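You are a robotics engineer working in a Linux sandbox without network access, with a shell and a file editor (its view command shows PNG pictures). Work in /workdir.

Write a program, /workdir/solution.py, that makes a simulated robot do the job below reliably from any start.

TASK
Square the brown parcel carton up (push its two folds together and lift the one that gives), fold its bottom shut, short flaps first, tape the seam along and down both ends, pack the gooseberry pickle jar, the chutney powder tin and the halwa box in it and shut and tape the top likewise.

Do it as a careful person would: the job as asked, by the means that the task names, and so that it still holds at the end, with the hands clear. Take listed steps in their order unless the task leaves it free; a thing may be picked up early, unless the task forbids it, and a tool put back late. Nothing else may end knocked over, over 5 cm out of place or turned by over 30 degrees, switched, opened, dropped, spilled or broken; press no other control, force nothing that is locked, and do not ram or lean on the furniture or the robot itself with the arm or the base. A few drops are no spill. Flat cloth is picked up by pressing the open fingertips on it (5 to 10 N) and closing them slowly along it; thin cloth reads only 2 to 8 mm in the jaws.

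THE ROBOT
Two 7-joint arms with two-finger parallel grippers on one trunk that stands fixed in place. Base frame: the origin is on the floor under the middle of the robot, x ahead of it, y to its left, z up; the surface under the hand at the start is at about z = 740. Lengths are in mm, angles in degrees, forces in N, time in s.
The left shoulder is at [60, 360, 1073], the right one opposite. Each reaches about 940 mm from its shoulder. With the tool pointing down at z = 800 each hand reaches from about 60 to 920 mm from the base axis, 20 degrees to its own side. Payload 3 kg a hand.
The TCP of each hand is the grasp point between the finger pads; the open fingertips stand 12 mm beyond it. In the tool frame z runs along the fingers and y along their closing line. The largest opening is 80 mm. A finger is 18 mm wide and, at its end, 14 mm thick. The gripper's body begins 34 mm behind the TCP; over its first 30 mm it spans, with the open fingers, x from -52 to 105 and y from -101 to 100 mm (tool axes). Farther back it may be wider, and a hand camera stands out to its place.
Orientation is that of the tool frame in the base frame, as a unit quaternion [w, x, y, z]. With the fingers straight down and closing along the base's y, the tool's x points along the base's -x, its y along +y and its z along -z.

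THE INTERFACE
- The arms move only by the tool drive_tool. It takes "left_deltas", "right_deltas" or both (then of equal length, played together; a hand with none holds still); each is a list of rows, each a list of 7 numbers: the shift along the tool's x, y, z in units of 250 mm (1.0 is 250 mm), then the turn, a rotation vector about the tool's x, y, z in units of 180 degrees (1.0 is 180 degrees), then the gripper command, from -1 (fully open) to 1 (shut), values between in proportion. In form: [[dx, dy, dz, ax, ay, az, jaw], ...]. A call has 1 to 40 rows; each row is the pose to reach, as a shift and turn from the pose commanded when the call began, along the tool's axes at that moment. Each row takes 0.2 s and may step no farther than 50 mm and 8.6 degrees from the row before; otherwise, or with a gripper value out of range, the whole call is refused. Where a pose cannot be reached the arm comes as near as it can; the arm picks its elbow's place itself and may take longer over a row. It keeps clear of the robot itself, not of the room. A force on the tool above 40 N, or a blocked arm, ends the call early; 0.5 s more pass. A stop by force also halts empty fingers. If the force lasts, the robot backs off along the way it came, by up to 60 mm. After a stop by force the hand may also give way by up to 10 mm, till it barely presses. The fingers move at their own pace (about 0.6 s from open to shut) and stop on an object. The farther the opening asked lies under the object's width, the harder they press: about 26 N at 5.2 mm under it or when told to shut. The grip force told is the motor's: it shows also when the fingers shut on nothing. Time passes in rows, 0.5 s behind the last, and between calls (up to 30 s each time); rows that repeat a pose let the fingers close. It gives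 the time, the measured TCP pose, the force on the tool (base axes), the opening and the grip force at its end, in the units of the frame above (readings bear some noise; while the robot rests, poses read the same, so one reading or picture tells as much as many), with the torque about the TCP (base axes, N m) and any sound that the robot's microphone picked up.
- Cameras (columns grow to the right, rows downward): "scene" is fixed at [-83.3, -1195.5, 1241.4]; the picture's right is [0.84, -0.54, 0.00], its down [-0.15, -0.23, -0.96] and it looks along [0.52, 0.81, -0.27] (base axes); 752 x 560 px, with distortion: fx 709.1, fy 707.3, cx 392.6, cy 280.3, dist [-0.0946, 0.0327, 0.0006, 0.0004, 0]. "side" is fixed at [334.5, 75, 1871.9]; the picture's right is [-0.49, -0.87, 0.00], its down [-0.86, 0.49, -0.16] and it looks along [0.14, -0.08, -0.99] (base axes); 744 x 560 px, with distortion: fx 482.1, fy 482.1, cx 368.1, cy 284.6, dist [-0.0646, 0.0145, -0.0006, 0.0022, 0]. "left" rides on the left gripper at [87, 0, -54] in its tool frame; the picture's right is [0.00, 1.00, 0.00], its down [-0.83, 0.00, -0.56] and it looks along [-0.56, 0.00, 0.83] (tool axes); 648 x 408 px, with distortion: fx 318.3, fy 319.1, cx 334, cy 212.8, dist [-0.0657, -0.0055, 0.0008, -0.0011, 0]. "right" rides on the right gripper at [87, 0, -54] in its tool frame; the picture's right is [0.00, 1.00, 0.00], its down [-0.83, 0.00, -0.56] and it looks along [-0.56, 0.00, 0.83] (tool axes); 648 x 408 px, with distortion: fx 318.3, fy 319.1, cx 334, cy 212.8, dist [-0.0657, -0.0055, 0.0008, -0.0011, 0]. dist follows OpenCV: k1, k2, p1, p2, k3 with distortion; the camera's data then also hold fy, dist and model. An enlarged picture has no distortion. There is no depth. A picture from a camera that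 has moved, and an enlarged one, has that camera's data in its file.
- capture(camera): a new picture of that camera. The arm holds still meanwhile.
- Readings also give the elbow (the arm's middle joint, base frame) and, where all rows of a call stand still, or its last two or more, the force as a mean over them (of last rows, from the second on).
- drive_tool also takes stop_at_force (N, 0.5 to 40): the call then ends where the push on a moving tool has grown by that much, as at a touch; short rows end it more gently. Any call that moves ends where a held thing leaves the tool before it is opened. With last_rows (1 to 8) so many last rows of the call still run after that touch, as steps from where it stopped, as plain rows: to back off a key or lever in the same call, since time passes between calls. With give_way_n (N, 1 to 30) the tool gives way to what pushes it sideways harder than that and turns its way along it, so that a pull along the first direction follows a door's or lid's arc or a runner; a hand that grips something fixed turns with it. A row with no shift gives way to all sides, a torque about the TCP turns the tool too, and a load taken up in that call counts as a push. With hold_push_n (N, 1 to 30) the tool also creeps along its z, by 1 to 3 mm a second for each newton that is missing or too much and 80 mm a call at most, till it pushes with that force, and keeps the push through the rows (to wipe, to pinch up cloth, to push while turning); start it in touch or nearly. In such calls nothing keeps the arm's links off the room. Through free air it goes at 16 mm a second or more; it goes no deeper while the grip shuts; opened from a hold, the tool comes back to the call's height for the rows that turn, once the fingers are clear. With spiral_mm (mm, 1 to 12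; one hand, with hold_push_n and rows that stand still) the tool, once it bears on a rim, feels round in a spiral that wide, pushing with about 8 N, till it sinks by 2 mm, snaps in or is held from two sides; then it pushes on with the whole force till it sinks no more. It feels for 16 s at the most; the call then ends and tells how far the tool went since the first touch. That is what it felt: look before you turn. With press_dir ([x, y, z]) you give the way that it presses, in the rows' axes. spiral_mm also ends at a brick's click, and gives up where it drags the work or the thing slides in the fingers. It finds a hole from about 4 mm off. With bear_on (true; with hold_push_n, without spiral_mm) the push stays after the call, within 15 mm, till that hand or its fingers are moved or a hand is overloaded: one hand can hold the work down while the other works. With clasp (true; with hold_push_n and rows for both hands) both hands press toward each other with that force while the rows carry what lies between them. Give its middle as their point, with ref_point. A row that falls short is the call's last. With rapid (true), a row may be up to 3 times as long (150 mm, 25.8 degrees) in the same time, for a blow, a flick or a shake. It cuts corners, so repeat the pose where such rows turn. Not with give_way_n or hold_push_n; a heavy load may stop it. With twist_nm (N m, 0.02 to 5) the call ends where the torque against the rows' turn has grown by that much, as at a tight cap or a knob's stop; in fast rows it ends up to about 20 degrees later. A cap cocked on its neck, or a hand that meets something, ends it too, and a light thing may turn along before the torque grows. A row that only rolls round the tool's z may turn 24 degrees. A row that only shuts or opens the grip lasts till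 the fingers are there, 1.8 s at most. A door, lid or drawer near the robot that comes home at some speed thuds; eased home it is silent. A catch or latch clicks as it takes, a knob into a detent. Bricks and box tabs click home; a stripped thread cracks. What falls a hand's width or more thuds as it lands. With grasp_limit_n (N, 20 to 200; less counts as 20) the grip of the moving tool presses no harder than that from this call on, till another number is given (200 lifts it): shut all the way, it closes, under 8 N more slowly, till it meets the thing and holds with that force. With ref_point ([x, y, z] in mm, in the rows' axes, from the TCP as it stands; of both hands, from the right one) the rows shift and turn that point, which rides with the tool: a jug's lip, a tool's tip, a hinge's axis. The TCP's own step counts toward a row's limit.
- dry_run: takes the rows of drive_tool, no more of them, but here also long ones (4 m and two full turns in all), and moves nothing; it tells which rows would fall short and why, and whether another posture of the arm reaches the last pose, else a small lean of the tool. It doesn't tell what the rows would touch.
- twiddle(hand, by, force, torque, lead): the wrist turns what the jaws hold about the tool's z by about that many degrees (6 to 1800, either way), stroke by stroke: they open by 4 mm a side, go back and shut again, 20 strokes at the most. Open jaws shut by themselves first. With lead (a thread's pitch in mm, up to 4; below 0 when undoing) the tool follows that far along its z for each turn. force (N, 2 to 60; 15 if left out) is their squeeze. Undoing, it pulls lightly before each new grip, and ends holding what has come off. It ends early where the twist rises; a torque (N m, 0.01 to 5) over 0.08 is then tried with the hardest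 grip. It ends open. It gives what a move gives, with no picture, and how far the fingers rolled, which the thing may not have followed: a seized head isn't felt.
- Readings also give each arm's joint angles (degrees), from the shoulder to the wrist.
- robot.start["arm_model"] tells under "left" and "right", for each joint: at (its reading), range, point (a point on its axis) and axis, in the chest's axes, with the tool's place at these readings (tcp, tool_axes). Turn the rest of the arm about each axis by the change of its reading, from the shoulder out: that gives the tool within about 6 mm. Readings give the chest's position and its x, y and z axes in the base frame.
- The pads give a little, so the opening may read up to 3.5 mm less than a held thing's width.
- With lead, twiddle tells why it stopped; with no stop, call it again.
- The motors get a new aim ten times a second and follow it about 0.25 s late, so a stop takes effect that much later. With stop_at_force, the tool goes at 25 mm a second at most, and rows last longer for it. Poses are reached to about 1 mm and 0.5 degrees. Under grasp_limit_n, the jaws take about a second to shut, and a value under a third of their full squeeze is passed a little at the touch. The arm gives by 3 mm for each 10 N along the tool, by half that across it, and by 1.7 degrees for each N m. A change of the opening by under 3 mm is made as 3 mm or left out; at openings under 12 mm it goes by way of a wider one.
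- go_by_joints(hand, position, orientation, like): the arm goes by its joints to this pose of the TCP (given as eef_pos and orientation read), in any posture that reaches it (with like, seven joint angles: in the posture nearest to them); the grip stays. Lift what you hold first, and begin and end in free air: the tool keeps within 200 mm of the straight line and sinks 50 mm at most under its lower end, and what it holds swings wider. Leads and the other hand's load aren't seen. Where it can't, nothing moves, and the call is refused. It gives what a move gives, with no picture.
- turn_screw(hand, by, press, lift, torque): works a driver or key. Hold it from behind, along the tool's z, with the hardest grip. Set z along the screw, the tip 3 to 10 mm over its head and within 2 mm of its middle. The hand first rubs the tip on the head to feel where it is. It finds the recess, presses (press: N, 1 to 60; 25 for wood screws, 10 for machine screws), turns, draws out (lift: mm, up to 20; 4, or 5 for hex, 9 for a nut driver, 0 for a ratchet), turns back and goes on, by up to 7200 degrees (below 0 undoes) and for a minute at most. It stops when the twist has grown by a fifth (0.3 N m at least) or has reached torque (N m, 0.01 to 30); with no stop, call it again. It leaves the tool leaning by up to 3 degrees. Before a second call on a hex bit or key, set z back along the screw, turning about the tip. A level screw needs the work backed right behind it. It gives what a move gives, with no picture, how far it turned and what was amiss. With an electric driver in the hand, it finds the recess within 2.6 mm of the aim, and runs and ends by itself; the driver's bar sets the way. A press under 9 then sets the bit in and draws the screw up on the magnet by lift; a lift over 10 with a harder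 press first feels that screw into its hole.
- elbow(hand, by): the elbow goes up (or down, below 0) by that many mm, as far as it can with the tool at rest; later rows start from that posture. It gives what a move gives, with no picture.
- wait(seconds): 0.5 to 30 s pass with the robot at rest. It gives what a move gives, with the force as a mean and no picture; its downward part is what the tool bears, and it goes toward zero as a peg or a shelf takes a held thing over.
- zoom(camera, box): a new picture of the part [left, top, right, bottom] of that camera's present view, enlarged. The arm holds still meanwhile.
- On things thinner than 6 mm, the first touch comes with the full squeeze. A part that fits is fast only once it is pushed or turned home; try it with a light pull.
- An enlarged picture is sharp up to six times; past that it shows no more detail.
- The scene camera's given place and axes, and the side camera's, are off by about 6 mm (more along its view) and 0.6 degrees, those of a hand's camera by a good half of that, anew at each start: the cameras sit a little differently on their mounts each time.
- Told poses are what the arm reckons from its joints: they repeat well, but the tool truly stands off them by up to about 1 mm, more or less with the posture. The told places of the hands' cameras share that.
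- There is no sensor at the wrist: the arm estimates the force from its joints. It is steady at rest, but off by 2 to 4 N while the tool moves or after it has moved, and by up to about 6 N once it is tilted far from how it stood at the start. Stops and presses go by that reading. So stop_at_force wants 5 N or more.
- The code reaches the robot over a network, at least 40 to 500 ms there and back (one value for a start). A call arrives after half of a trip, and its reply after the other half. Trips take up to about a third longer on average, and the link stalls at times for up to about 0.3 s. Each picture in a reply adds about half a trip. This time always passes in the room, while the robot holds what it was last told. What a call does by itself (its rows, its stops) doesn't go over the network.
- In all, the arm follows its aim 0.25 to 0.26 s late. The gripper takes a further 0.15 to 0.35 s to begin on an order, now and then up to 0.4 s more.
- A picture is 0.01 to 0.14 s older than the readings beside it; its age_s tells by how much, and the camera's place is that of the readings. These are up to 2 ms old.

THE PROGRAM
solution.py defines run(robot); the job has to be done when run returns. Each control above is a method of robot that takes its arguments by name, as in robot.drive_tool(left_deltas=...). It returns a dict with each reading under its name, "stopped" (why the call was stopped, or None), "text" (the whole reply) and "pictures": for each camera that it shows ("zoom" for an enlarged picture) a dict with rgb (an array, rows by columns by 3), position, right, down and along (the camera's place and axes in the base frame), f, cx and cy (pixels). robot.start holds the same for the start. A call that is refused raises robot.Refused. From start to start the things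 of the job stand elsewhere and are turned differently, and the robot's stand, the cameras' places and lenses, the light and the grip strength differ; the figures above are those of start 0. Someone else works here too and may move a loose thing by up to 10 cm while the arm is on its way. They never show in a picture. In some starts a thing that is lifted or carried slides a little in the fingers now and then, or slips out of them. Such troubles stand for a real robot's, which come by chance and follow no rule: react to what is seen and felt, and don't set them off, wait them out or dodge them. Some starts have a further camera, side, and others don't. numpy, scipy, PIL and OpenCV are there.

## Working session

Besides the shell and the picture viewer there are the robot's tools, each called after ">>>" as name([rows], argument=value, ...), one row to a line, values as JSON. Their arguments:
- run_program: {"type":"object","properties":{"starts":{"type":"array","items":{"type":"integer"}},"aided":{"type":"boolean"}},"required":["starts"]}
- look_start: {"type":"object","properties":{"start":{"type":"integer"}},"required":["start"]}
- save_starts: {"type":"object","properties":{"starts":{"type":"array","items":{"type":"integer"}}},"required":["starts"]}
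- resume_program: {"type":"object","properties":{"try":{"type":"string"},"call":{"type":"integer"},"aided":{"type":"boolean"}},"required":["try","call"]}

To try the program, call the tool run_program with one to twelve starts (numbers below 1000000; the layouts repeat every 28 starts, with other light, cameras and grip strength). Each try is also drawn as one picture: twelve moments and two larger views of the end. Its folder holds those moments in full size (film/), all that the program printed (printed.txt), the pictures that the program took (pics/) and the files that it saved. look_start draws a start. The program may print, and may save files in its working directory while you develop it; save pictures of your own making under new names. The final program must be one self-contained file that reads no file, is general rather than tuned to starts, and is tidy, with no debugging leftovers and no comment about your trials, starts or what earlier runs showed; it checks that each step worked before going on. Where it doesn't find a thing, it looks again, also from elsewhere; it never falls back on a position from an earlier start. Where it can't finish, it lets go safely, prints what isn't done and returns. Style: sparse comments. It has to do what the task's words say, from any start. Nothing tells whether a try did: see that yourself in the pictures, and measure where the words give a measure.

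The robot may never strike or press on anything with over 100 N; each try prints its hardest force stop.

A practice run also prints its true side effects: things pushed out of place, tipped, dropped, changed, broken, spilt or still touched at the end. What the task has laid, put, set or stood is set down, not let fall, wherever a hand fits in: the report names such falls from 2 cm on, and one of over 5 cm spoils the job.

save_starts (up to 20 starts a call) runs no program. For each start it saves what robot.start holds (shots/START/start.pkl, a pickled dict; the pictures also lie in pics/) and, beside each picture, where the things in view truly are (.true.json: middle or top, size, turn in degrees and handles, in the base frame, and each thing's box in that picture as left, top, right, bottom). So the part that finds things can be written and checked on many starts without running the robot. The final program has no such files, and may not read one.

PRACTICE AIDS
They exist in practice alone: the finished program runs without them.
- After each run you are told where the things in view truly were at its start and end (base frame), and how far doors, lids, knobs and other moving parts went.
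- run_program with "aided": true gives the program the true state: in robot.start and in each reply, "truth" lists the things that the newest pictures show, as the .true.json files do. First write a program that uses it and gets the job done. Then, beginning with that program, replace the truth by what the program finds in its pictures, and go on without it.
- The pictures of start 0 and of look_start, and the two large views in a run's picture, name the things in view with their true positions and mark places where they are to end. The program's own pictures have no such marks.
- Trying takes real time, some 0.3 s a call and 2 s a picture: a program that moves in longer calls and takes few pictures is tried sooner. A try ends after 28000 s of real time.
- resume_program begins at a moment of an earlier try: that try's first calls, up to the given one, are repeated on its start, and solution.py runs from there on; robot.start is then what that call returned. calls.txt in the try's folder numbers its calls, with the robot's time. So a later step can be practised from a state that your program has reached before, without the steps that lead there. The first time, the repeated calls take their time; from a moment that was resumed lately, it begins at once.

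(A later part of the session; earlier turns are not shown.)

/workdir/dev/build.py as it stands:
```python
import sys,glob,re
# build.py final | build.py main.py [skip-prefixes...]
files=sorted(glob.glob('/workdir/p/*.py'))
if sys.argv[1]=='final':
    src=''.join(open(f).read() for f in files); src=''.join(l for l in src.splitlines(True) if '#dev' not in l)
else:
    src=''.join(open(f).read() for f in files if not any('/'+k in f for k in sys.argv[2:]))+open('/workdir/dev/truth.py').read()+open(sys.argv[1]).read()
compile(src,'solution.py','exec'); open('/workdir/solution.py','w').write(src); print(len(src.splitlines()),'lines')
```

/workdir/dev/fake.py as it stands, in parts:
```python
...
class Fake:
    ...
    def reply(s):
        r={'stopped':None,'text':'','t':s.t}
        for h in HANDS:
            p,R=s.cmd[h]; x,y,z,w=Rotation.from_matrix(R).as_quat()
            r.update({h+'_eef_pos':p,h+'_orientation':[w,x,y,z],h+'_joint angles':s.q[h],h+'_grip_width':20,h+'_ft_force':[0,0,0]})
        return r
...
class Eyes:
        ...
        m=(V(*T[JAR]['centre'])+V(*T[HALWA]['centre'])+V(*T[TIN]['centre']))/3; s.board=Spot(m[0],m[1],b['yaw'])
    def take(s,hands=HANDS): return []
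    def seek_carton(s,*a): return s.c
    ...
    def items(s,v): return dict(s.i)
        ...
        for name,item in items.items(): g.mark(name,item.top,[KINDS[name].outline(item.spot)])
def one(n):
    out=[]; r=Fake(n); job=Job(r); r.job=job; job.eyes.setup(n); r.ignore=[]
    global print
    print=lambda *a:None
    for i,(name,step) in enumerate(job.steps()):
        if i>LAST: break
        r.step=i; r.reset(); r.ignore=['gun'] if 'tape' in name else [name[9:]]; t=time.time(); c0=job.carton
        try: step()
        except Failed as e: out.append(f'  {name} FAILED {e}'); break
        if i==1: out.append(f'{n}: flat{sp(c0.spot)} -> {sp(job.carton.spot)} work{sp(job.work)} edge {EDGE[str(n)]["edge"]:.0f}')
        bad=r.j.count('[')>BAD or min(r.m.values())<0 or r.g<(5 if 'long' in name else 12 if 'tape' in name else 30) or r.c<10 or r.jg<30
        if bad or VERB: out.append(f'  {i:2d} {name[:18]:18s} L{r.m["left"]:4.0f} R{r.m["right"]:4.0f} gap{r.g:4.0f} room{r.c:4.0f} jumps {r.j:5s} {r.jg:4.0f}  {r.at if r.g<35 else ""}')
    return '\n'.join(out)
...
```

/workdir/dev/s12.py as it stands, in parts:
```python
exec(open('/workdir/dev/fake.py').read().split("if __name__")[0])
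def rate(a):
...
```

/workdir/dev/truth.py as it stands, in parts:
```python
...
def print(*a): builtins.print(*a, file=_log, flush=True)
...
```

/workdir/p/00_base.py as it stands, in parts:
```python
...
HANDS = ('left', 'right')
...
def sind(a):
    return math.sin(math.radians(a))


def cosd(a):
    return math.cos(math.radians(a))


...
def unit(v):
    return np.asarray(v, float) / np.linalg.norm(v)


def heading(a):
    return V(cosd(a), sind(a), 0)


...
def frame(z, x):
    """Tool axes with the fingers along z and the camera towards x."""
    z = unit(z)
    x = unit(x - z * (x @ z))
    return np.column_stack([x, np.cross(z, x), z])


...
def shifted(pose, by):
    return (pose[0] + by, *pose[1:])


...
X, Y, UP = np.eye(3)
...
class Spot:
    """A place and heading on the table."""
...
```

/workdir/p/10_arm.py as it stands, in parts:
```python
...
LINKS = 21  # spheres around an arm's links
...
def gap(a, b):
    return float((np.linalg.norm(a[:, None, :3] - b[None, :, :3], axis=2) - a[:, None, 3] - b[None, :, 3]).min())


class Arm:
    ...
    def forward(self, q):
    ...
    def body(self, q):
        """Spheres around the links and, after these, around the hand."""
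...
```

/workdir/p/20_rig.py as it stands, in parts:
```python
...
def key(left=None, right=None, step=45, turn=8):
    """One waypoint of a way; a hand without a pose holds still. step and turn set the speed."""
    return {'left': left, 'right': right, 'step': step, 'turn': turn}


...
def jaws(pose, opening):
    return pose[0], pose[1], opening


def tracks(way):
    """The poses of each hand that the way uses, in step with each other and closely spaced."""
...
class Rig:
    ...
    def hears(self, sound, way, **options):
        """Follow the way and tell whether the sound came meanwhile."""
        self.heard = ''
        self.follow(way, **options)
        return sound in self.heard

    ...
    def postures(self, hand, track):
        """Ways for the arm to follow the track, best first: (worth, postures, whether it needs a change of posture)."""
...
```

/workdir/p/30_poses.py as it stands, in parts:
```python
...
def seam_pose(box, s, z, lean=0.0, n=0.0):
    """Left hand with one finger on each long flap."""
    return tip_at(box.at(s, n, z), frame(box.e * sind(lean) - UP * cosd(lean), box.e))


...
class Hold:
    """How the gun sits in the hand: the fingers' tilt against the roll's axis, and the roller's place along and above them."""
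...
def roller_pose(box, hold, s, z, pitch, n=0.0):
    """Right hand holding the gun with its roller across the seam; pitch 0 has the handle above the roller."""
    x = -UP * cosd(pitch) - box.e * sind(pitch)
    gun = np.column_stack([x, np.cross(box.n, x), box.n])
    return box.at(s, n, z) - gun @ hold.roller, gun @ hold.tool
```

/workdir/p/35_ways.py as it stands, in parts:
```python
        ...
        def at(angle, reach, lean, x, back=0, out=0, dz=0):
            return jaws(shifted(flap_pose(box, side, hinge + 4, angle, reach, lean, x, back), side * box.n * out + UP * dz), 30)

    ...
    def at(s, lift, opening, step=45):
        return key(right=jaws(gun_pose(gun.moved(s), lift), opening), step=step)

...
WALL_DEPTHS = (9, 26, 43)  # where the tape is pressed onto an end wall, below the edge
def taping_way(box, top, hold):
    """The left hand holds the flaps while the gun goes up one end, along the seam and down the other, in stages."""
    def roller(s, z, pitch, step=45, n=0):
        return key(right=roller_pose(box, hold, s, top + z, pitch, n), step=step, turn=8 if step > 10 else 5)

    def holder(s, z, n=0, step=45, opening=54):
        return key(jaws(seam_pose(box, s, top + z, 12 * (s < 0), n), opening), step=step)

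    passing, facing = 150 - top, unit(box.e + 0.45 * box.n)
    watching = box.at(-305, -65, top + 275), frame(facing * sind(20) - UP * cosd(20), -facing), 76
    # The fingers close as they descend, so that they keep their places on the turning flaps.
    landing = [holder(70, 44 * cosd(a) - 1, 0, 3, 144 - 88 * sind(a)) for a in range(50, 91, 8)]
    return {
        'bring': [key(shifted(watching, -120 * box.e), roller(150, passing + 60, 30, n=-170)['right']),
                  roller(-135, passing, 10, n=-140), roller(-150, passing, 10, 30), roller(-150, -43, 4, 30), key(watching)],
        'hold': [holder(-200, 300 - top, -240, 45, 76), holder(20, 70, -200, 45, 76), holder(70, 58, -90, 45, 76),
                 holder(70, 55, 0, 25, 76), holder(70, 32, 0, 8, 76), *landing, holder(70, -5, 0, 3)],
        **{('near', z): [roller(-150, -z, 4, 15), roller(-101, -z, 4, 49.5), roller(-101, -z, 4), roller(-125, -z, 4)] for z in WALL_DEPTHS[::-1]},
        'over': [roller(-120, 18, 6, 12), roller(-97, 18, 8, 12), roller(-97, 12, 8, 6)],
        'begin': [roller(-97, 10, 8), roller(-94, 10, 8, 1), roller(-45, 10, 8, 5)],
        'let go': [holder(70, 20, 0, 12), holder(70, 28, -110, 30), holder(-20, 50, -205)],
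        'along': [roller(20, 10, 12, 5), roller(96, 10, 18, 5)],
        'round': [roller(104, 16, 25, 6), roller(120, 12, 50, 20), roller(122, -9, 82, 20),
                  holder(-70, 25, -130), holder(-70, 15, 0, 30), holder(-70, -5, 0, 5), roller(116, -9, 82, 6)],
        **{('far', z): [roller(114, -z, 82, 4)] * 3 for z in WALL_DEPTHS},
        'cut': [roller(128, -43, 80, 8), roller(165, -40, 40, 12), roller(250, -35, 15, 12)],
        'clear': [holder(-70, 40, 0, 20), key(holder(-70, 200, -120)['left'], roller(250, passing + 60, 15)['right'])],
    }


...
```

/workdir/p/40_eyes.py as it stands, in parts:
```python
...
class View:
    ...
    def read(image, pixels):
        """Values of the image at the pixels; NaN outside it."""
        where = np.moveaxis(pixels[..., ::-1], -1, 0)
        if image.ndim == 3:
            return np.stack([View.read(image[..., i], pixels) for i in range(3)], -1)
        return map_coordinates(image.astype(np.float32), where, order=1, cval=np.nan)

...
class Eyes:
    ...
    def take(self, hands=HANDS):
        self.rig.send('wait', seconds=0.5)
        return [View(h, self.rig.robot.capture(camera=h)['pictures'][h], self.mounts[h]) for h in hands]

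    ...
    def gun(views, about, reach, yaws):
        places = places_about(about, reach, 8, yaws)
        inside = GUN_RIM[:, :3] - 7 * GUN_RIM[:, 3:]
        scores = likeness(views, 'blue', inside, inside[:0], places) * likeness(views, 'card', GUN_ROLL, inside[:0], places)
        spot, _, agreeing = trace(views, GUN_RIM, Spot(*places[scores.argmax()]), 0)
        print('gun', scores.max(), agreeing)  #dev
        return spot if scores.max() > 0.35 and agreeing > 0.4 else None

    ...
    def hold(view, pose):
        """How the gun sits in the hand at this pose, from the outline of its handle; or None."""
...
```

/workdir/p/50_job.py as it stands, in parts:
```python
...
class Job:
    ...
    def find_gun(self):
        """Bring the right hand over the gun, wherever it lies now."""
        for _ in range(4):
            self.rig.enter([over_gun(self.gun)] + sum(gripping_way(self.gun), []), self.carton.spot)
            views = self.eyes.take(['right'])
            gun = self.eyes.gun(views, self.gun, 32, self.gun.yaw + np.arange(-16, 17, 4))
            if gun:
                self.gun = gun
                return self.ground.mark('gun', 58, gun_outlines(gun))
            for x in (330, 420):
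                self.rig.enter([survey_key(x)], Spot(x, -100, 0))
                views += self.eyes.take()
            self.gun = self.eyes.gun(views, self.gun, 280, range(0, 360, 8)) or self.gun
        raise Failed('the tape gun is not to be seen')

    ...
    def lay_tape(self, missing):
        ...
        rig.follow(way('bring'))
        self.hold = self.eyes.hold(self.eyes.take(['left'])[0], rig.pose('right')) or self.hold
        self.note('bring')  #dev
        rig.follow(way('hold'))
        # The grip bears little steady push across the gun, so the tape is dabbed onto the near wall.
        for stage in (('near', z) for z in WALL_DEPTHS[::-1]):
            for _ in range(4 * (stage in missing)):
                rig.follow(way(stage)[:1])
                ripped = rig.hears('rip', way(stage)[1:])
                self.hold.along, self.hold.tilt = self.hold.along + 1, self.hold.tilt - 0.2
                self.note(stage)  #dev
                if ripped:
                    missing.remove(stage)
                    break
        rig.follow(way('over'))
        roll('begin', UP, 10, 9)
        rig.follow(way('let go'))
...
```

View /workdir/view/a.png

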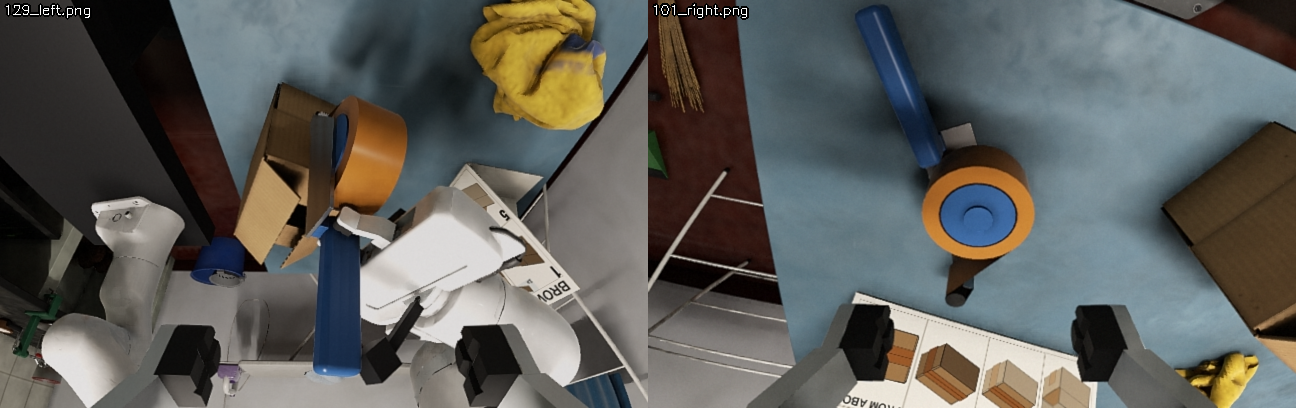

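```bash
cd /workdir; export OMP_NUM_THREADS=1; python3 - <<'E'
s=open('dev/fake.py').read()
s=s.replace("r={'stopped':None,'text':'','t':s.t}","r={'stopped':None,'text':'heard: rip, snap','t':s.t}")
s=s.replace("def take(s,hands=HANDS): return []","def take(s,hands=HANDS): return [None]*len(hands)\n    def hold(s,*a): return None")
s=s.replace("def one(n):","Job.note=lambda *a:None\ndef one(n):")
open('dev/fake.py','w').write(s)
s=open('p/50_job.py').read()
s=s.replace("gun = self.eyes.gun(views, self.gun, 32, self.gun.yaw + np.arange(-16, 17, 4))\n            if gun:","gun = self.eyes.gun(views, self.gun, 112, self.gun.yaw + np.arange(-56, 57, 8))\n            if gun:")
open('p/50_job.py','w').write(s)
s=open('p/40_eyes.py').read()
s=s.replace("scores.max() > 0.35 and agreeing > 0.4","scores.max() > 0.6 and agreeing > 0.5")
open('p/40_eyes.py','w').write(s)
E
grep -h "^gun " runs/059*/log.txt runs/06*/log.txt | head; cat > dev/w1.py <<'E'
exec(open('/workdir/dev/fake.py').read().split("if __name__")[0])
r=Fake(21); job=Job(r); rig=job.rig; r.job=job
def variant(box,top,s,n,z,az,tilt,via):
    st=taping_way(box,top,Hold()); f=heading(box.yaw+az)
    w=box.at(s,n,top+z),frame(f*sind(tilt)-UP*cosd(tilt),-f),76
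    st['bring'][-1]=key(w); st['bring'][0]['left']=jaws(seam_pose(box,-430,300,0,-200),76)
    st['bring'].insert(-1,key(jaws(seam_pose(box,-200,top+220,0,-260),76)))
    st['hold']=st['hold'][via:]
    return sum(st.values(),[])
for x,y,yaw in ((455,-100,245),(530,-110,236),(590,-130,228)):
  for top in (174,105):
    box=Spot(x,y,yaw); out=[]
    for v in ((-30,-150,270,130,20,2),(-10,-110,260,145,20,2),(20,-60,260,165,20,2),(-30,-150,270,130,10,2),(-60,-170,270,120,20,2)):
        way=variant(box,top,*v); T=tracks(way); best=(-99,)
        C={h:[(w,qs,[rig.arms[h].body(q) for q in qs]) for w,qs,ch in rig.postures(h,T[h])[:3]] for h in HANDS}
        for a in C['left']:
            for b in C['right']:
                g=[min(gap(p[:LINKS],q),gap(p,q[:LINKS])) for p,q in zip(a[2],b[2])]
                k=int(np.argmin([np.linalg.norm(p[0]-box.at(v[0],v[1],top+v[2])) for p in T['left']]))
                best=max(best,(round(min(a[0],b[0],(min(g)-25)/2)),round(a[0]),round(b[0]),round(min(g)),round(min(g[k-2:k+3]))))
        out.append(best)
    builtins.print(x,top,*out)
E
python3 dev/w1.py
```

```text
gun 0.6356688439846039 0.8540540540540541
gun 0.9381895065307617 0.9032258064516129
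gun 0.3464051384994704 0.9387755102040817
gun 0.6374929882586002 0.8279569892473119
gun 0.9327170252799988 0.9032258064516129
gun 0.3089210874293933 0.9019607843137255
gun 0.9444444179534912 0.8870967741935484
gun 0.30161592530849646 0.9591836734693877
gun 0.923858642578125 0.8870967741935484
gun 0.24746060371398926 0.8775510204081632
455 174 (-11, 7, 11, 2, 87) (-11, 8, 11, 2, 70) (-11, 7, 11, 2, 19) (-16, 13, 11, -6, 93) (-18, 13, 11, -10, 99)
455 105 (-8, 9, 11, 8, 83) (-8, 13, 11, 8, 51) (-8, 12, 11, 8, 13) (-8, 8, 11, 8, 90) (-8, 8, 11, 9, 114)
530 174 (-25, 3, 8, -24, 74) (-25, 3, 8, -24, 49) (-22, 2, 8, -18, 7) (-27, 5, 8, -29, 80) (-27, 5, 8, -29, 92)
530 105 (-23, 6, 12, -22, 76) (-21, 6, 12, -18, 59) (-21, 4, 12, -18, 10) (-26, 9, 12, -26, 82) (-21, 6, 12, -17, 90)
590 174 (-99, 15, -99, -85, 2) (-99, 15, -99, -85, -11) (-99, 14, -99, -85, -34) (-99, 16, -99, -85, -3) (-99, 15, -99, -85, 22)
590 105 (-97, 14, -97, -76, 23) (-97, 13, -97, -76, -7) (-97, 13, -97, -76, -35) (-97, 15, -97, -76, 19) (-97, 14, -97, -76, 50)
```

```bash
cd /workdir; export OMP_NUM_THREADS=1; python3 - <<'E'
s=open('p/35_ways.py').read()
s=s.replace("""    passing, facing = 150 - top, unit(box.e + 0.45 * box.n)
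    watching = box.at(-305, -65, top + 275), frame(facing * sind(20) - UP * cosd(20), -facing), 76
""","""    passing, facing = 150 - top, heading(box.yaw + 125)
    watching = box.at(-45, -160, top + 270), frame(facing * sind(15) - UP * cosd(15), -facing), 76
""")
s=s.replace("""[key(shifted(watching, -120 * box.e), roller(150, passing + 60, 30, n=-170)['right']),
                  roller(-135, passing, 10, n=-140), roller(-150, passing, 10, 30), roller(-150, -43, 4, 30), key(watching)],
        'hold': [holder(-200, 300 - top, -240, 45, 76), holder(20, 70, -200, 45, 76), holder(70, 58, -90, 45, 76),
""","""[key(holder(-430, 300 - top, -200)['left'], roller(150, passing + 60, 30, n=-170)['right']),
                  roller(-135, passing, 10, n=-140), roller(-145, passing, 10, 30), roller(-145, -43, 4, 30),
                  holder(-200, 220, -260), key(watching)],
        'hold': [holder(20, 100, -180, 45, 76), holder(70, 58, -90, 45, 76),
""")
open('p/35_ways.py','w').write(s)
E
cat > dev/s8.py <<'E'
exec(open('/workdir/dev/fake.py').read().split("if __name__")[0])
r=Fake(21); job=Job(r); rig=job.rig; r.job=job
def show(x,y,yaw,top,H=None):
    box=Spot(x,y,yaw); st=taping_way(box,top,H or Hold()); way=sum(st.values(),[]); T=tracks(way)
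    ends=[]; acc=[]
    for name,w in st.items():
        acc+=w; ends.append((name if isinstance(name,str) else name[0],len(tracks(acc)['right'])))
    C={h:[(w,qs,[rig.arms[h].body(q) for q in qs]) for w,qs,ch in rig.postures(h,T[h])[:4]] for h in HANDS}; best=None
    for a in C['left']:
        for b in C['right']:
            g=np.array([min(gap(p[:LINKS],q),gap(p,q[:LINKS])) for p,q in zip(a[2],b[2])]); w=min(a[0],b[0],(min(g)-25)/2)+.1*(a[0]+b[0])
            if not best or w>best[0]: best=w,a,b,g
    if not best: return builtins.print(x,y,yaw,top,'none')
    w,a,b,g=best; hh=np.array([gap(p[LINKS:],q[LINKS:]) for p,q in zip(a[2],b[2])]); M={}
    for h,c in (('left',a),('right',b)):
        A=rig.arms[h]; M[h]=np.array([np.minimum(q-A.low,A.high-q) if np.linalg.norm(A.forward(q)[0]-p[0])<2 else np.minimum(q-A.low,A.high-q)-np.linalg.norm(A.forward(q)[0]-p[0]) for q,p in zip(c[1],T[h])])
    o={}; i=0
    for name,j in ends:
        o[name]=(o.get(name,(i,))[0],j); i=j
    builtins.print(x,y,yaw,top,f'L{a[0]:.0f} R{b[0]:.0f}',' '.join(f"{n[:5]}:{g[i:j].min():.0f}/{hh[i:j].min():.0f}|{M['right'][i:j].min():.0f}j{M['right'][i:j].min(0).argmin()+1}" for n,(i,j) in o.items()))
if __name__=='__main__':
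    for x,y,yaw in ((455,-100,245),(490,-110,240),(530,-110,236),(530,-110,228),(590,-130,228),(590,-130,218)):
        for top in (174,105): show(x,y,yaw,top)
E
python3 dev/s8.py
```

```text
455 -100 245 174 L2 R11 bring:115/146|21j4 hold:-2/89|49j4 near:20/55|46j4 over:61/41|54j4 begin:74/3|62j4 let g:81/-1|71j6 along:201/101|54j4 round:201/177|40j4 far:256/241|41j4 cut:154/172|40j4 clear:173/158|43j4
455 -100 245 105 L8 R11 bring:118/146|21j4 hold:11/89|47j2 near:41/55|47j2 over:86/41|57j2 begin:80/3|61j2 let g:72/-1|68j2 along:185/101|51j4 round:186/177|40j4 far:209/241|43j4 cut:146/172|40j4 clear:164/158|41j4
490 -110 240 174 L-7 R12 bring:122/146|22j4 hold:-2/89|40j4 near:12/54|37j4 over:55/41|47j4 begin:48/3|56j4 let g:59/-1|66j4 along:230/101|56j4 round:230/177|41j4 far:277/241|41j4 cut:179/172|40j4 clear:197/158|44j4
490 -110 240 105 L12 R12 bring:114/146|22j4 hold:3/89|42j4 near:29/54|40j4 over:79/41|50j4 begin:84/3|58j4 let g:89/-1|66j2 along:197/101|53j4 round:204/177|41j4 far:220/241|43j4 cut:142/172|40j4 clear:160/158|42j4
530 -110 236 174 L-0 R8 bring:124/146|23j4 hold:-8/89|23j4 near:-7/55|18j4 over:41/41|34j4 begin:50/3|45j4 let g:61/-1|58j4 along:241/101|61j4 round:255/177|42j4 far:277/241|43j4 cut:179/172|42j4 clear:194/158|47j4
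530 -110 236 105 L2 R12 bring:114/146|25j4 hold:-7/89|25j4 near:6/55|22j4 over:63/41|38j4 begin:67/3|48j4 let g:76/-1|60j4 along:234/101|58j4 round:246/177|43j4 far:255/241|45j4 cut:155/172|43j4 clear:173/158|45j4
530 -110 228 174 L9 R10 bring:172/146|20j4 hold:29/89|33j4 near:31/55|29j4 over:72/41|42j4 begin:58/3|52j4 let g:68/-1|65j4 along:224/101|53j4 round:235/177|31j4 far:268/241|32j4 cut:169/172|31j4 clear:185/158|37j4
530 -110 228 105 L12 R10 bring:154/146|19j4 hold:21/89|34j4 near:37/55|31j4 over:88/41|45j4 begin:78/3|55j4 let g:86/-1|64j2 along:216/101|50j4 round:225/177|33j4 far:247/241|34j4 cut:145/172|32j4 clear:163/158|35j4
590 -130 228 174 L15 R-99 bring:90/55|-194j4 hold:-90/71|-194j4 near:-85/55|-217j4 over:35/41|4j4 begin:64/3|28j2 let g:74/-1|34j2 along:222/101|40j2 round:232/177|23j2 far:266/241|29j2 cut:167/172|34j2 clear:182/158|47j4
590 -130 228 105 L14 R-88 bring:117/94|-155j4 hold:-46/65|-109j4 near:-76/55|-206j4 over:56/41|16j4 begin:66/3|26j2 let g:76/-1|32j2 along:216/101|37j2 round:225/177|23j2 far:262/241|28j2 cut:162/172|32j2 clear:178/158|45j4
590 -130 218 174 none
590 -130 218 105 none
```

```bash
cd /workdir; export OMP_NUM_THREADS=1; python3 - <<'E'
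s=open('p/35_ways.py').read()
s=s.replace("""    def roller(s, z, pitch, step=45, n=0):
        return key(right=roller_pose(box, hold, s, top + z, pitch, n), step=step, turn=8 if step > 10 else 5)
""","""    def roller(s, z, pitch, step=45, turn=8, n=0):
        return key(right=roller_pose(box, hold, s, top + z, pitch, n), step=step, turn=turn)
""")
s=s.replace("roller(-135, passing, 10, n=-140), roller(-145, passing, 10, 30), roller(-145, -43, 4, 30),","roller(-140, passing, 20, n=-140), roller(-150, passing, 20, 30), roller(-150, -43, 20, 30),")
s=s.replace("""[roller(-150, -z, 4, 15), roller(-101, -z, 4, 49.5), roller(-101, -z, 4), roller(-125, -z, 4)] for z in WALL_DEPTHS[::-1]},""",
"""[roller(-150, -z, 20, 15), roller(-101, -z, 4, turn=17), roller(-101, -z, 4), roller(-125, -z, 12)]
           for z in WALL_DEPTHS[::-1]},""")
s=s.replace("'over': [roller(-120, 18, 6, 12), roller(-97, 18, 8, 12), roller(-97, 12, 8, 6)],","'over': [roller(-120, 18, 14, 12), roller(-96, 18, 10, 12), roller(-96, 12, 10, 6)],")
s=s.replace("'begin': [roller(-97, 10, 8), roller(-94, 10, 8, 1), roller(-45, 10, 8, 5)],","'begin': [roller(-96, 10, 10), roller(-93, 10, 10, 1), roller(-70, 10, 8, 5)],")
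open('p/35_ways.py','w').write(s)
s=open('p/50_job.py').read()
s=s.replace("ripped = rig.hears('rip', way(stage)[1:])","ripped = rig.hears('rip', way(stage)[1:], rapid=True)")
open('p/50_job.py','w').write(s)
E
python3 dev/s8.py
```

```text
455 -100 245 174 L13 R11 bring:176/152|22j4 hold:30/51|57j2 near:49/53|56j2 over:82/35|63j4 begin:83/20|64j2 let g:75/17|66j2 along:201/99|54j4 round:203/177|40j4 far:243/241|41j4 cut:151/172|40j4 clear:170/158|43j4
455 -100 245 105 L8 R11 bring:171/152|21j4 hold:37/51|53j2 near:64/53|53j2 over:83/35|60j2 begin:82/20|61j2 let g:71/17|64j2 along:185/99|51j4 round:187/177|40j4 far:210/241|42j4 cut:146/172|40j4 clear:164/158|41j4
490 -110 240 174 L12 R12 bring:169/152|23j4 hold:24/51|56j2 near:41/53|52j4 over:77/35|56j4 begin:78/20|58j4 let g:71/17|61j4 along:204/99|56j4 round:211/177|41j4 far:245/241|41j4 cut:146/172|40j4 clear:164/158|44j4
490 -110 240 105 L12 R12 bring:173/152|23j4 hold:36/51|50j2 near:58/53|50j2 over:98/35|57j2 begin:95/20|58j2 let g:88/17|61j2 along:197/99|53j4 round:204/177|41j4 far:222/241|43j4 cut:142/172|40j4 clear:160/158|42j4
530 -110 236 174 L11 R12 bring:173/152|26j4 hold:20/51|49j4 near:33/53|40j4 over:70/35|46j4 begin:72/20|48j4 let g:69/17|52j4 along:189/99|60j4 round:196/177|42j4 far:245/241|43j4 cut:142/172|42j4 clear:160/158|47j4
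530 -110 236 105 L11 R12 bring:175/152|26j4 hold:31/51|45j2 near:47/53|42j4 over:89/35|49j4 begin:91/20|51j4 let g:84/17|55j4 along:182/99|58j4 round:189/177|43j4 far:226/241|45j4 cut:139/172|42j4 clear:157/158|44j4
530 -110 228 174 L11 R10 bring:208/152|20j4 hold:53/51|50j2 near:69/53|48j4 over:100/35|54j4 begin:101/20|55j4 let g:95/17|60j4 along:171/99|53j4 round:178/177|31j4 far:240/241|31j4 cut:136/172|31j4 clear:154/158|37j4
530 -110 228 105 L12 R10 bring:192/152|20j4 hold:54/51|48j2 near:73/53|47j2 over:101/35|55j2 begin:92/20|56j2 let g:97/17|59j2 along:215/99|50j4 round:224/177|32j4 far:246/241|34j4 cut:144/172|32j4 clear:162/158|35j4
590 -130 228 174 L15 R8 bring:175/152|29j4 hold:19/51|33j4 near:25/53|18j4 over:61/35|30j4 begin:65/20|33j4 let g:65/17|39j4 along:222/99|50j4 round:232/177|43j4 far:265/241|43j4 cut:166/172|43j4 clear:181/158|49j4
590 -130 228 105 L14 R12 bring:176/152|29j4 hold:23/51|34j4 near:31/53|22j4 over:76/35|34j4 begin:80/20|37j4 let g:78/17|42j4 along:215/99|52j4 round:224/177|44j4 far:261/241|46j4 cut:161/172|44j4 clear:177/158|47j4
590 -130 218 174 none
590 -130 218 105 none
```

```bash
cd /workdir; wc -l p/*.py dev/*.py; cat dev/mk.sh; cat last.sh
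```

```text
   107 p/00_base.py
    93 p/10_arm.py
    65 p/15_ground.py
   244 p/20_rig.py
    94 p/30_poses.py
   199 p/35_ways.py
    85 p/38_models.py
   297 p/40_eyes.py
    94 p/45_layout.py
   238 p/50_job.py
     8 dev/build.py
    34 dev/col.py
    93 dev/fake.py
    14 dev/g1.py
    43 dev/geo.py
   101 dev/m_full.py
    14 dev/m_jump.py
    16 dev/m_survey.py
    26 dev/pv.py
    12 dev/s1.py
    10 dev/s10.py
    17 dev/s11.py
    13 dev/s12.py
    16 dev/s2.py
    11 dev/s3.py
    27 dev/s4.py
    19 dev/s5.py
    11 dev/s6.py
    16 dev/s7.py
    23 dev/s8.py
    23 dev/s9.py
    40 dev/scan.py
    16 dev/t1.py
    17 dev/t2.py
    43 dev/truth.py
    20 dev/v1.py
    15 dev/v2.py
    22 dev/w1.py
    17 dev/x.py
  2253 total
#!/bin/bash
# mk.sh last [verbose] [run-folder step] [experiment]
cd /workdir; python3 dev/build.py dev/m_full.py
R=None; [ -n "$3" ] && R="'/workdir/runs/$3/state$4.pkl'" && python3 -c "import pickle;print('call',pickle.load(open($R,'rb'))['n'])"
echo "LAST,VERBOSE,RESUME=$1,${2:-0},$R" >> solution.py
[ -n "$5" ] && cat $5 >> solution.py; python3 -c "compile(open('solution.py').read(),'s','exec')"
#!/bin/bash
d=$(ls -d /workdir/runs/* | sort | tail -1); echo $d
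cat $d/log.txt 2>/dev/null | cut -c1-${1:-230}
```

```bash
cd /workdir; cat p/50_job.py
```

```text
# ---------------------------------------------------------------- the job

# Where each item goes in the carton (s, n), the heading of the hand's camera from e, and the hand's lean.
PLACES = {HALWA: (0, 0, -119, 0), JAR: (63, -10, 180, 20), TIN: (-63, 10, 0, 20)}


class Job:
    def __init__(self, robot):
        self.ground = Ground()
        self.rig = Rig(robot, self.ground)
        self.eyes = Eyes(self.rig, self.ground)
        self.carton = self.gun = self.gun_home = self.work = self.turning = None
        self.items = {}

    def steps(self):
        return [('find the things', self.find_things), ('make room for the carton', self.make_room),
                ('push the carton open', self.push_open), ('square the carton', self.square),
                ('stand the carton on its top', self.stand_up), ('fold the short bottom flaps', self.fold_short),
                ('fold the long bottom flaps', self.fold_long), ('tape the bottom', self.tape),
                ('turn the carton over', self.turn_over), ('stand the carton on its bottom', self.stand_up),
                ('spread the top flaps', self.spread), *((f'pack the {name}', functools.partial(self.pack, name)) for name in ITEMS),
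                ('fold the short top flaps', self.fold_short), ('fold the long top flaps', self.fold_long),
                ('tape the top', self.tape)]

    def look(self, **expected):
        """Find the carton from above, where it is expected to be."""
        guess = dataclasses.replace(self.carton, **expected)
        self.rig.enter([perch_key(guess.middle())], guess.middle())
        self.carton = self.eyes.carton(self.eyes.take(), guess)
        if not self.carton:
            raise Failed('the carton is not to be seen')

    def do(self, way):
        self.rig.enter(way, self.carton.middle())
        self.rig.follow(way[1:])

    def find_things(self):
        rig, eyes = self.rig, self.eyes
        for x in (330, 400, 270):
            rig.follow([survey_key(x)])
            views = eyes.take()
            guess = eyes.seek_carton(views, Carton(Spot(550, -120, 280)), 260, 88)
            for look in (near_key, perch_key):
                rig.follow([look(guess.middle())])
                views += eyes.take()
            self.carton, agreeing = eyes.fit_carton(views, guess, (0.3, 0.1, 0.1), calibrate=True)
            self.gun, self.items = eyes.gun(views, Spot(580, -480, 0), 240, range(-48, 73, 8)), eyes.items(views)
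            if agreeing > 0.85 and self.gun and len(self.items) == len(ITEMS):
                break
        else:
            raise Failed('the carton, the tape gun or an item is not to be seen')
        eyes.map_table(views, self.carton, self.gun, self.items)
        self.gun_home, self.work = self.gun, choose_work(self.ground)

    def make_room(self):
        route = choose_squaring(self.ground, self.carton.spot, self.work)
        if np.linalg.norm(route[-1].c - route[0].c) > 0 or route[-1].yaw != route[0].yaw:
            self.do(dragging_way(route))
            self.look(spot=route[-1])

    def push_open(self):
        self.do(opening_way(self.carton.spot))
        self.look(spot=self.carton.spot.moved(60), angle=40)

    def square(self):
        self.do(bending_way(self.carton.spot, self.carton.angle))
        self.look(spot=self.carton.spot.moved(75), angle=62)

    def stand_up(self):
        ways = {h: standing_way(self.carton.spot, self.carton.angle, self.work, self.carton.foot, h) for h in HANDS}
        hand = max(HANDS, key=lambda h: self.rig.ease(h, sum(ways[h], [])))
        approach, carry, retreat = ways[hand]
        self.do(approach + carry + retreat)
        self.look(spot=self.work, standing=True, angle=max(72, self.carton.angle))

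    def fold_short(self):
        box, hinge = self.carton.spot, self.carton.hinge
        depth = -7 if hinge > 120 else -3
        approach, press, retreat = creasing_way(box, hinge, depth)
        self.rig.enter(approach + press + retreat, box)
        self.rig.follow(approach[1:])
        for _ in range(8):
            if self.rig.follow(press, stop_at_force=18):
                break
            self.rig.follow(retreat[:1] + approach[-1:])
        self.rig.follow(retreat)
        self.look(angle=90, short=55)

    def fold_long(self):
        self.do(folding_way(self.carton.spot, self.carton.hinge, self.carton.long < -25))
        self.look(long=46, short=55)

    def find_gun(self):
        """Bring the right hand over the gun, wherever it lies now."""
        for _ in range(4):
            self.rig.enter([over_gun(self.gun)] + sum(gripping_way(self.gun), []), self.carton.spot)
            views = self.eyes.take(['right'])
            gun = self.eyes.gun(views, self.gun, 112, self.gun.yaw + np.arange(-56, 57, 8))
            if gun:
                self.gun = gun
                return self.ground.mark('gun', 58, gun_outlines(gun))
            for x in (330, 420):
                self.rig.enter([survey_key(x)], Spot(x, -100, 0))
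                views += self.eyes.take()
            self.gun = self.eyes.gun(views, self.gun, 280, range(0, 360, 8)) or self.gun
        raise Failed('the tape gun is not to be seen')

    def take_gun(self):
        for _ in range(5):
            self.find_gun()
            grip, lift = gripping_way(self.gun)
            try:
                self.rig.follow(grip)
                if 18 < self.rig.opening('right') < 26:
                    self.rig.follow(lift)
                    self.rig.load['right'] = GUN
                    return
            except Blocked:
                pass
            p, R, _ = self.rig.aim['right']
            self.rig.follow([key(right=(p, R, 50)), key(right=(V(*p[:2], TABLE + 250), R))])
        raise Failed('the tape gun cannot be gripped')

    def put_gun(self, spot):
        lower = [key(right=gun_pose(spot, 330, 17)), key(right=gun_pose(spot, 60, 17), step=25), key(right=gun_pose(spot, 1, 17), step=6)]
        self.rig.enter(lower, self.carton.spot)
        self.rig.follow(lower)
        self.rig.follow([key(right=jaws(gun_pose(spot, 1, 17), 56)), key(right=gun_pose(spot, 250, 17))])
        self.rig.load['right'], self.gun = None, spot
        self.ground.mark('gun', 58, gun_outlines(spot))

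    def lay_tape(self, missing):
        """One pass with the gun. Strikes from missing the stages at which the tape is heard to come off the roll."""
        rig, box, top = self.rig, self.carton.spot, self.carton.hinge + 6

        def way(stage):
            return taping_way(box, top, self.hold)[stage]

        def roll(stage, normal, level, force):
            """Press the roller against the face with this normal, and correct the hold by where they meet."""
            ripped = rig.hears('rip', way(stage), hold_push_n=force, press_dir=(rig.aim['right'][1].T @ -normal).tolist())
            self.hold.along += (self.hold.place(rig.pose('right'))[0] - box.at(0, 0, top)) @ normal - level
            self.note(stage)  #dev
            return ripped

        self.hold = Hold()
        rig.enter(sum(taping_way(box, top, self.hold).values(), []), box)
        rig.follow(way('bring'))
        self.hold = self.eyes.hold(self.eyes.take(['left'])[0], rig.pose('right')) or self.hold
        self.note('bring')  #dev
        rig.follow(way('hold'))
        # The grip bears little steady push across the gun, so the tape is dabbed onto the near wall.
        for stage in (('near', z) for z in WALL_DEPTHS[::-1]):
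            for _ in range(4 * (stage in missing)):
                rig.follow(way(stage)[:1])
                ripped = rig.hears('rip', way(stage)[1:], rapid=True)
                self.hold.along, self.hold.tilt = self.hold.along + 1, self.hold.tilt - 0.2
                self.note(stage)  #dev
                if ripped:
                    missing.remove(stage)
                    break
        rig.follow(way('over'))
        roll('begin', UP, 10, 9)
        rig.follow(way('let go'))
        roll('along', UP, 10, 9)
        rig.follow(way('round'))
        for stage in (('far', z) for z in WALL_DEPTHS):
            if any(roll(stage, box.e, 114, force) for force in (6, 7.5, 9) if stage in missing):
                missing.remove(stage)
        cut = rig.hears('snap', way('cut'))
        self.note(('cut', cut))  #dev
        rig.follow(way('clear'))

    def tape(self):
        box, bottom = self.carton.spot, self.carton.hinge > 120
        missing = {(end, z) for end in ('near', 'far') for z in WALL_DEPTHS}
        self.take_gun()
        self.lay_tape(missing)
        print(missing)  #dev
        parking = self.gun_home
        if bottom:
            self.turning = choose_turning(self.ground, box)
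            parking = choose_parking(self.ground, self.gun_home, swept(turning_way(box, self.turning)))
        self.put_gun(parking)
        self.look(long=90, short=90)

    def turn_over(self):
        self.do(turning_way(self.carton.spot, self.turning))
        self.look(spot=self.turning.moved(0, 35), standing=False, shut=True, short=0, long=0)

    def spread(self):
        self.do(spreading_way(self.carton.spot))
        self.look(long=-58)

    def pack(self, name):
        item, box, views = self.items[name], self.carton.spot, []
        for aside in (-35, 35):
            above = [key(jaws(item_pose(Spot(*item.spot.c[:2] + V(-10, aside), 180), item.top + 130, 0), 80))]
            self.rig.follow(above) if views else self.rig.enter(above, box)
            views += self.eyes.take(['left'])
        item = self.eyes.item(views, name, item.spot, 20)
        s, n, facing, lean = PLACES[name]
        goal = Spot(*box.at(s, n)[:2], box.yaw + facing)
        depth, release = (3, 83) if lean else (5, 67)
        yaws = range(0, 360, 20) if lean else (item.spot.yaw, item.spot.yaw + 180)

        def ways(yaw):
            at = Spot(*item.spot.c[:2], yaw)
            z = item.top - depth
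            take = [key(jaws(item_pose(at, z + 170, lean), KINDS[name].width + 20)), key(item_pose(at, z + 30, lean)),
                    key(item_pose(at, z, lean), step=10), key(jaws(item_pose(at, z, lean), 0))]
            carry = [key(item_pose(at, z + 20, lean), step=10), key(item_pose(at, 265, lean), step=30),
                     key(item_pose(goal, 265, lean), step=35, turn=6), key(item_pose(goal, release + 45, lean), step=25),
                     key(item_pose(goal, release, lean), step=6)]
            leave = [key(jaws(item_pose(goal, release, lean), KINDS[name].width + 9)), key(item_pose(goal, release + 50, lean), step=15),
                     key(item_pose(goal, 265, lean))]
            return take, carry, leave

        def worth(yaw):
            take, carry, _ = ways(yaw)
            postures = self.rig.arms['left'].follow(self.rig.joints('left'), [k['left'] for k in take[:3] + carry[1:]])
            return min(self.ground.clearance(swept(take), [name]), 8) * 3 + min(postures[1], 15) - 0.03 * abs(wrap(yaw - goal.yaw))

        take, carry, leave = ways(max(yaws, key=worth))
        self.rig.enter(take + carry + leave, box)
        self.rig.follow(take[1:], grasp_limit_n=20)
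        self.rig.follow(carry)
        self.rig.follow(leave, grasp_limit_n=200)
        del self.ground.things[name]
        self.look()


def run(robot):
    job = Job(robot)
    for name, step in job.steps():
        step()
```

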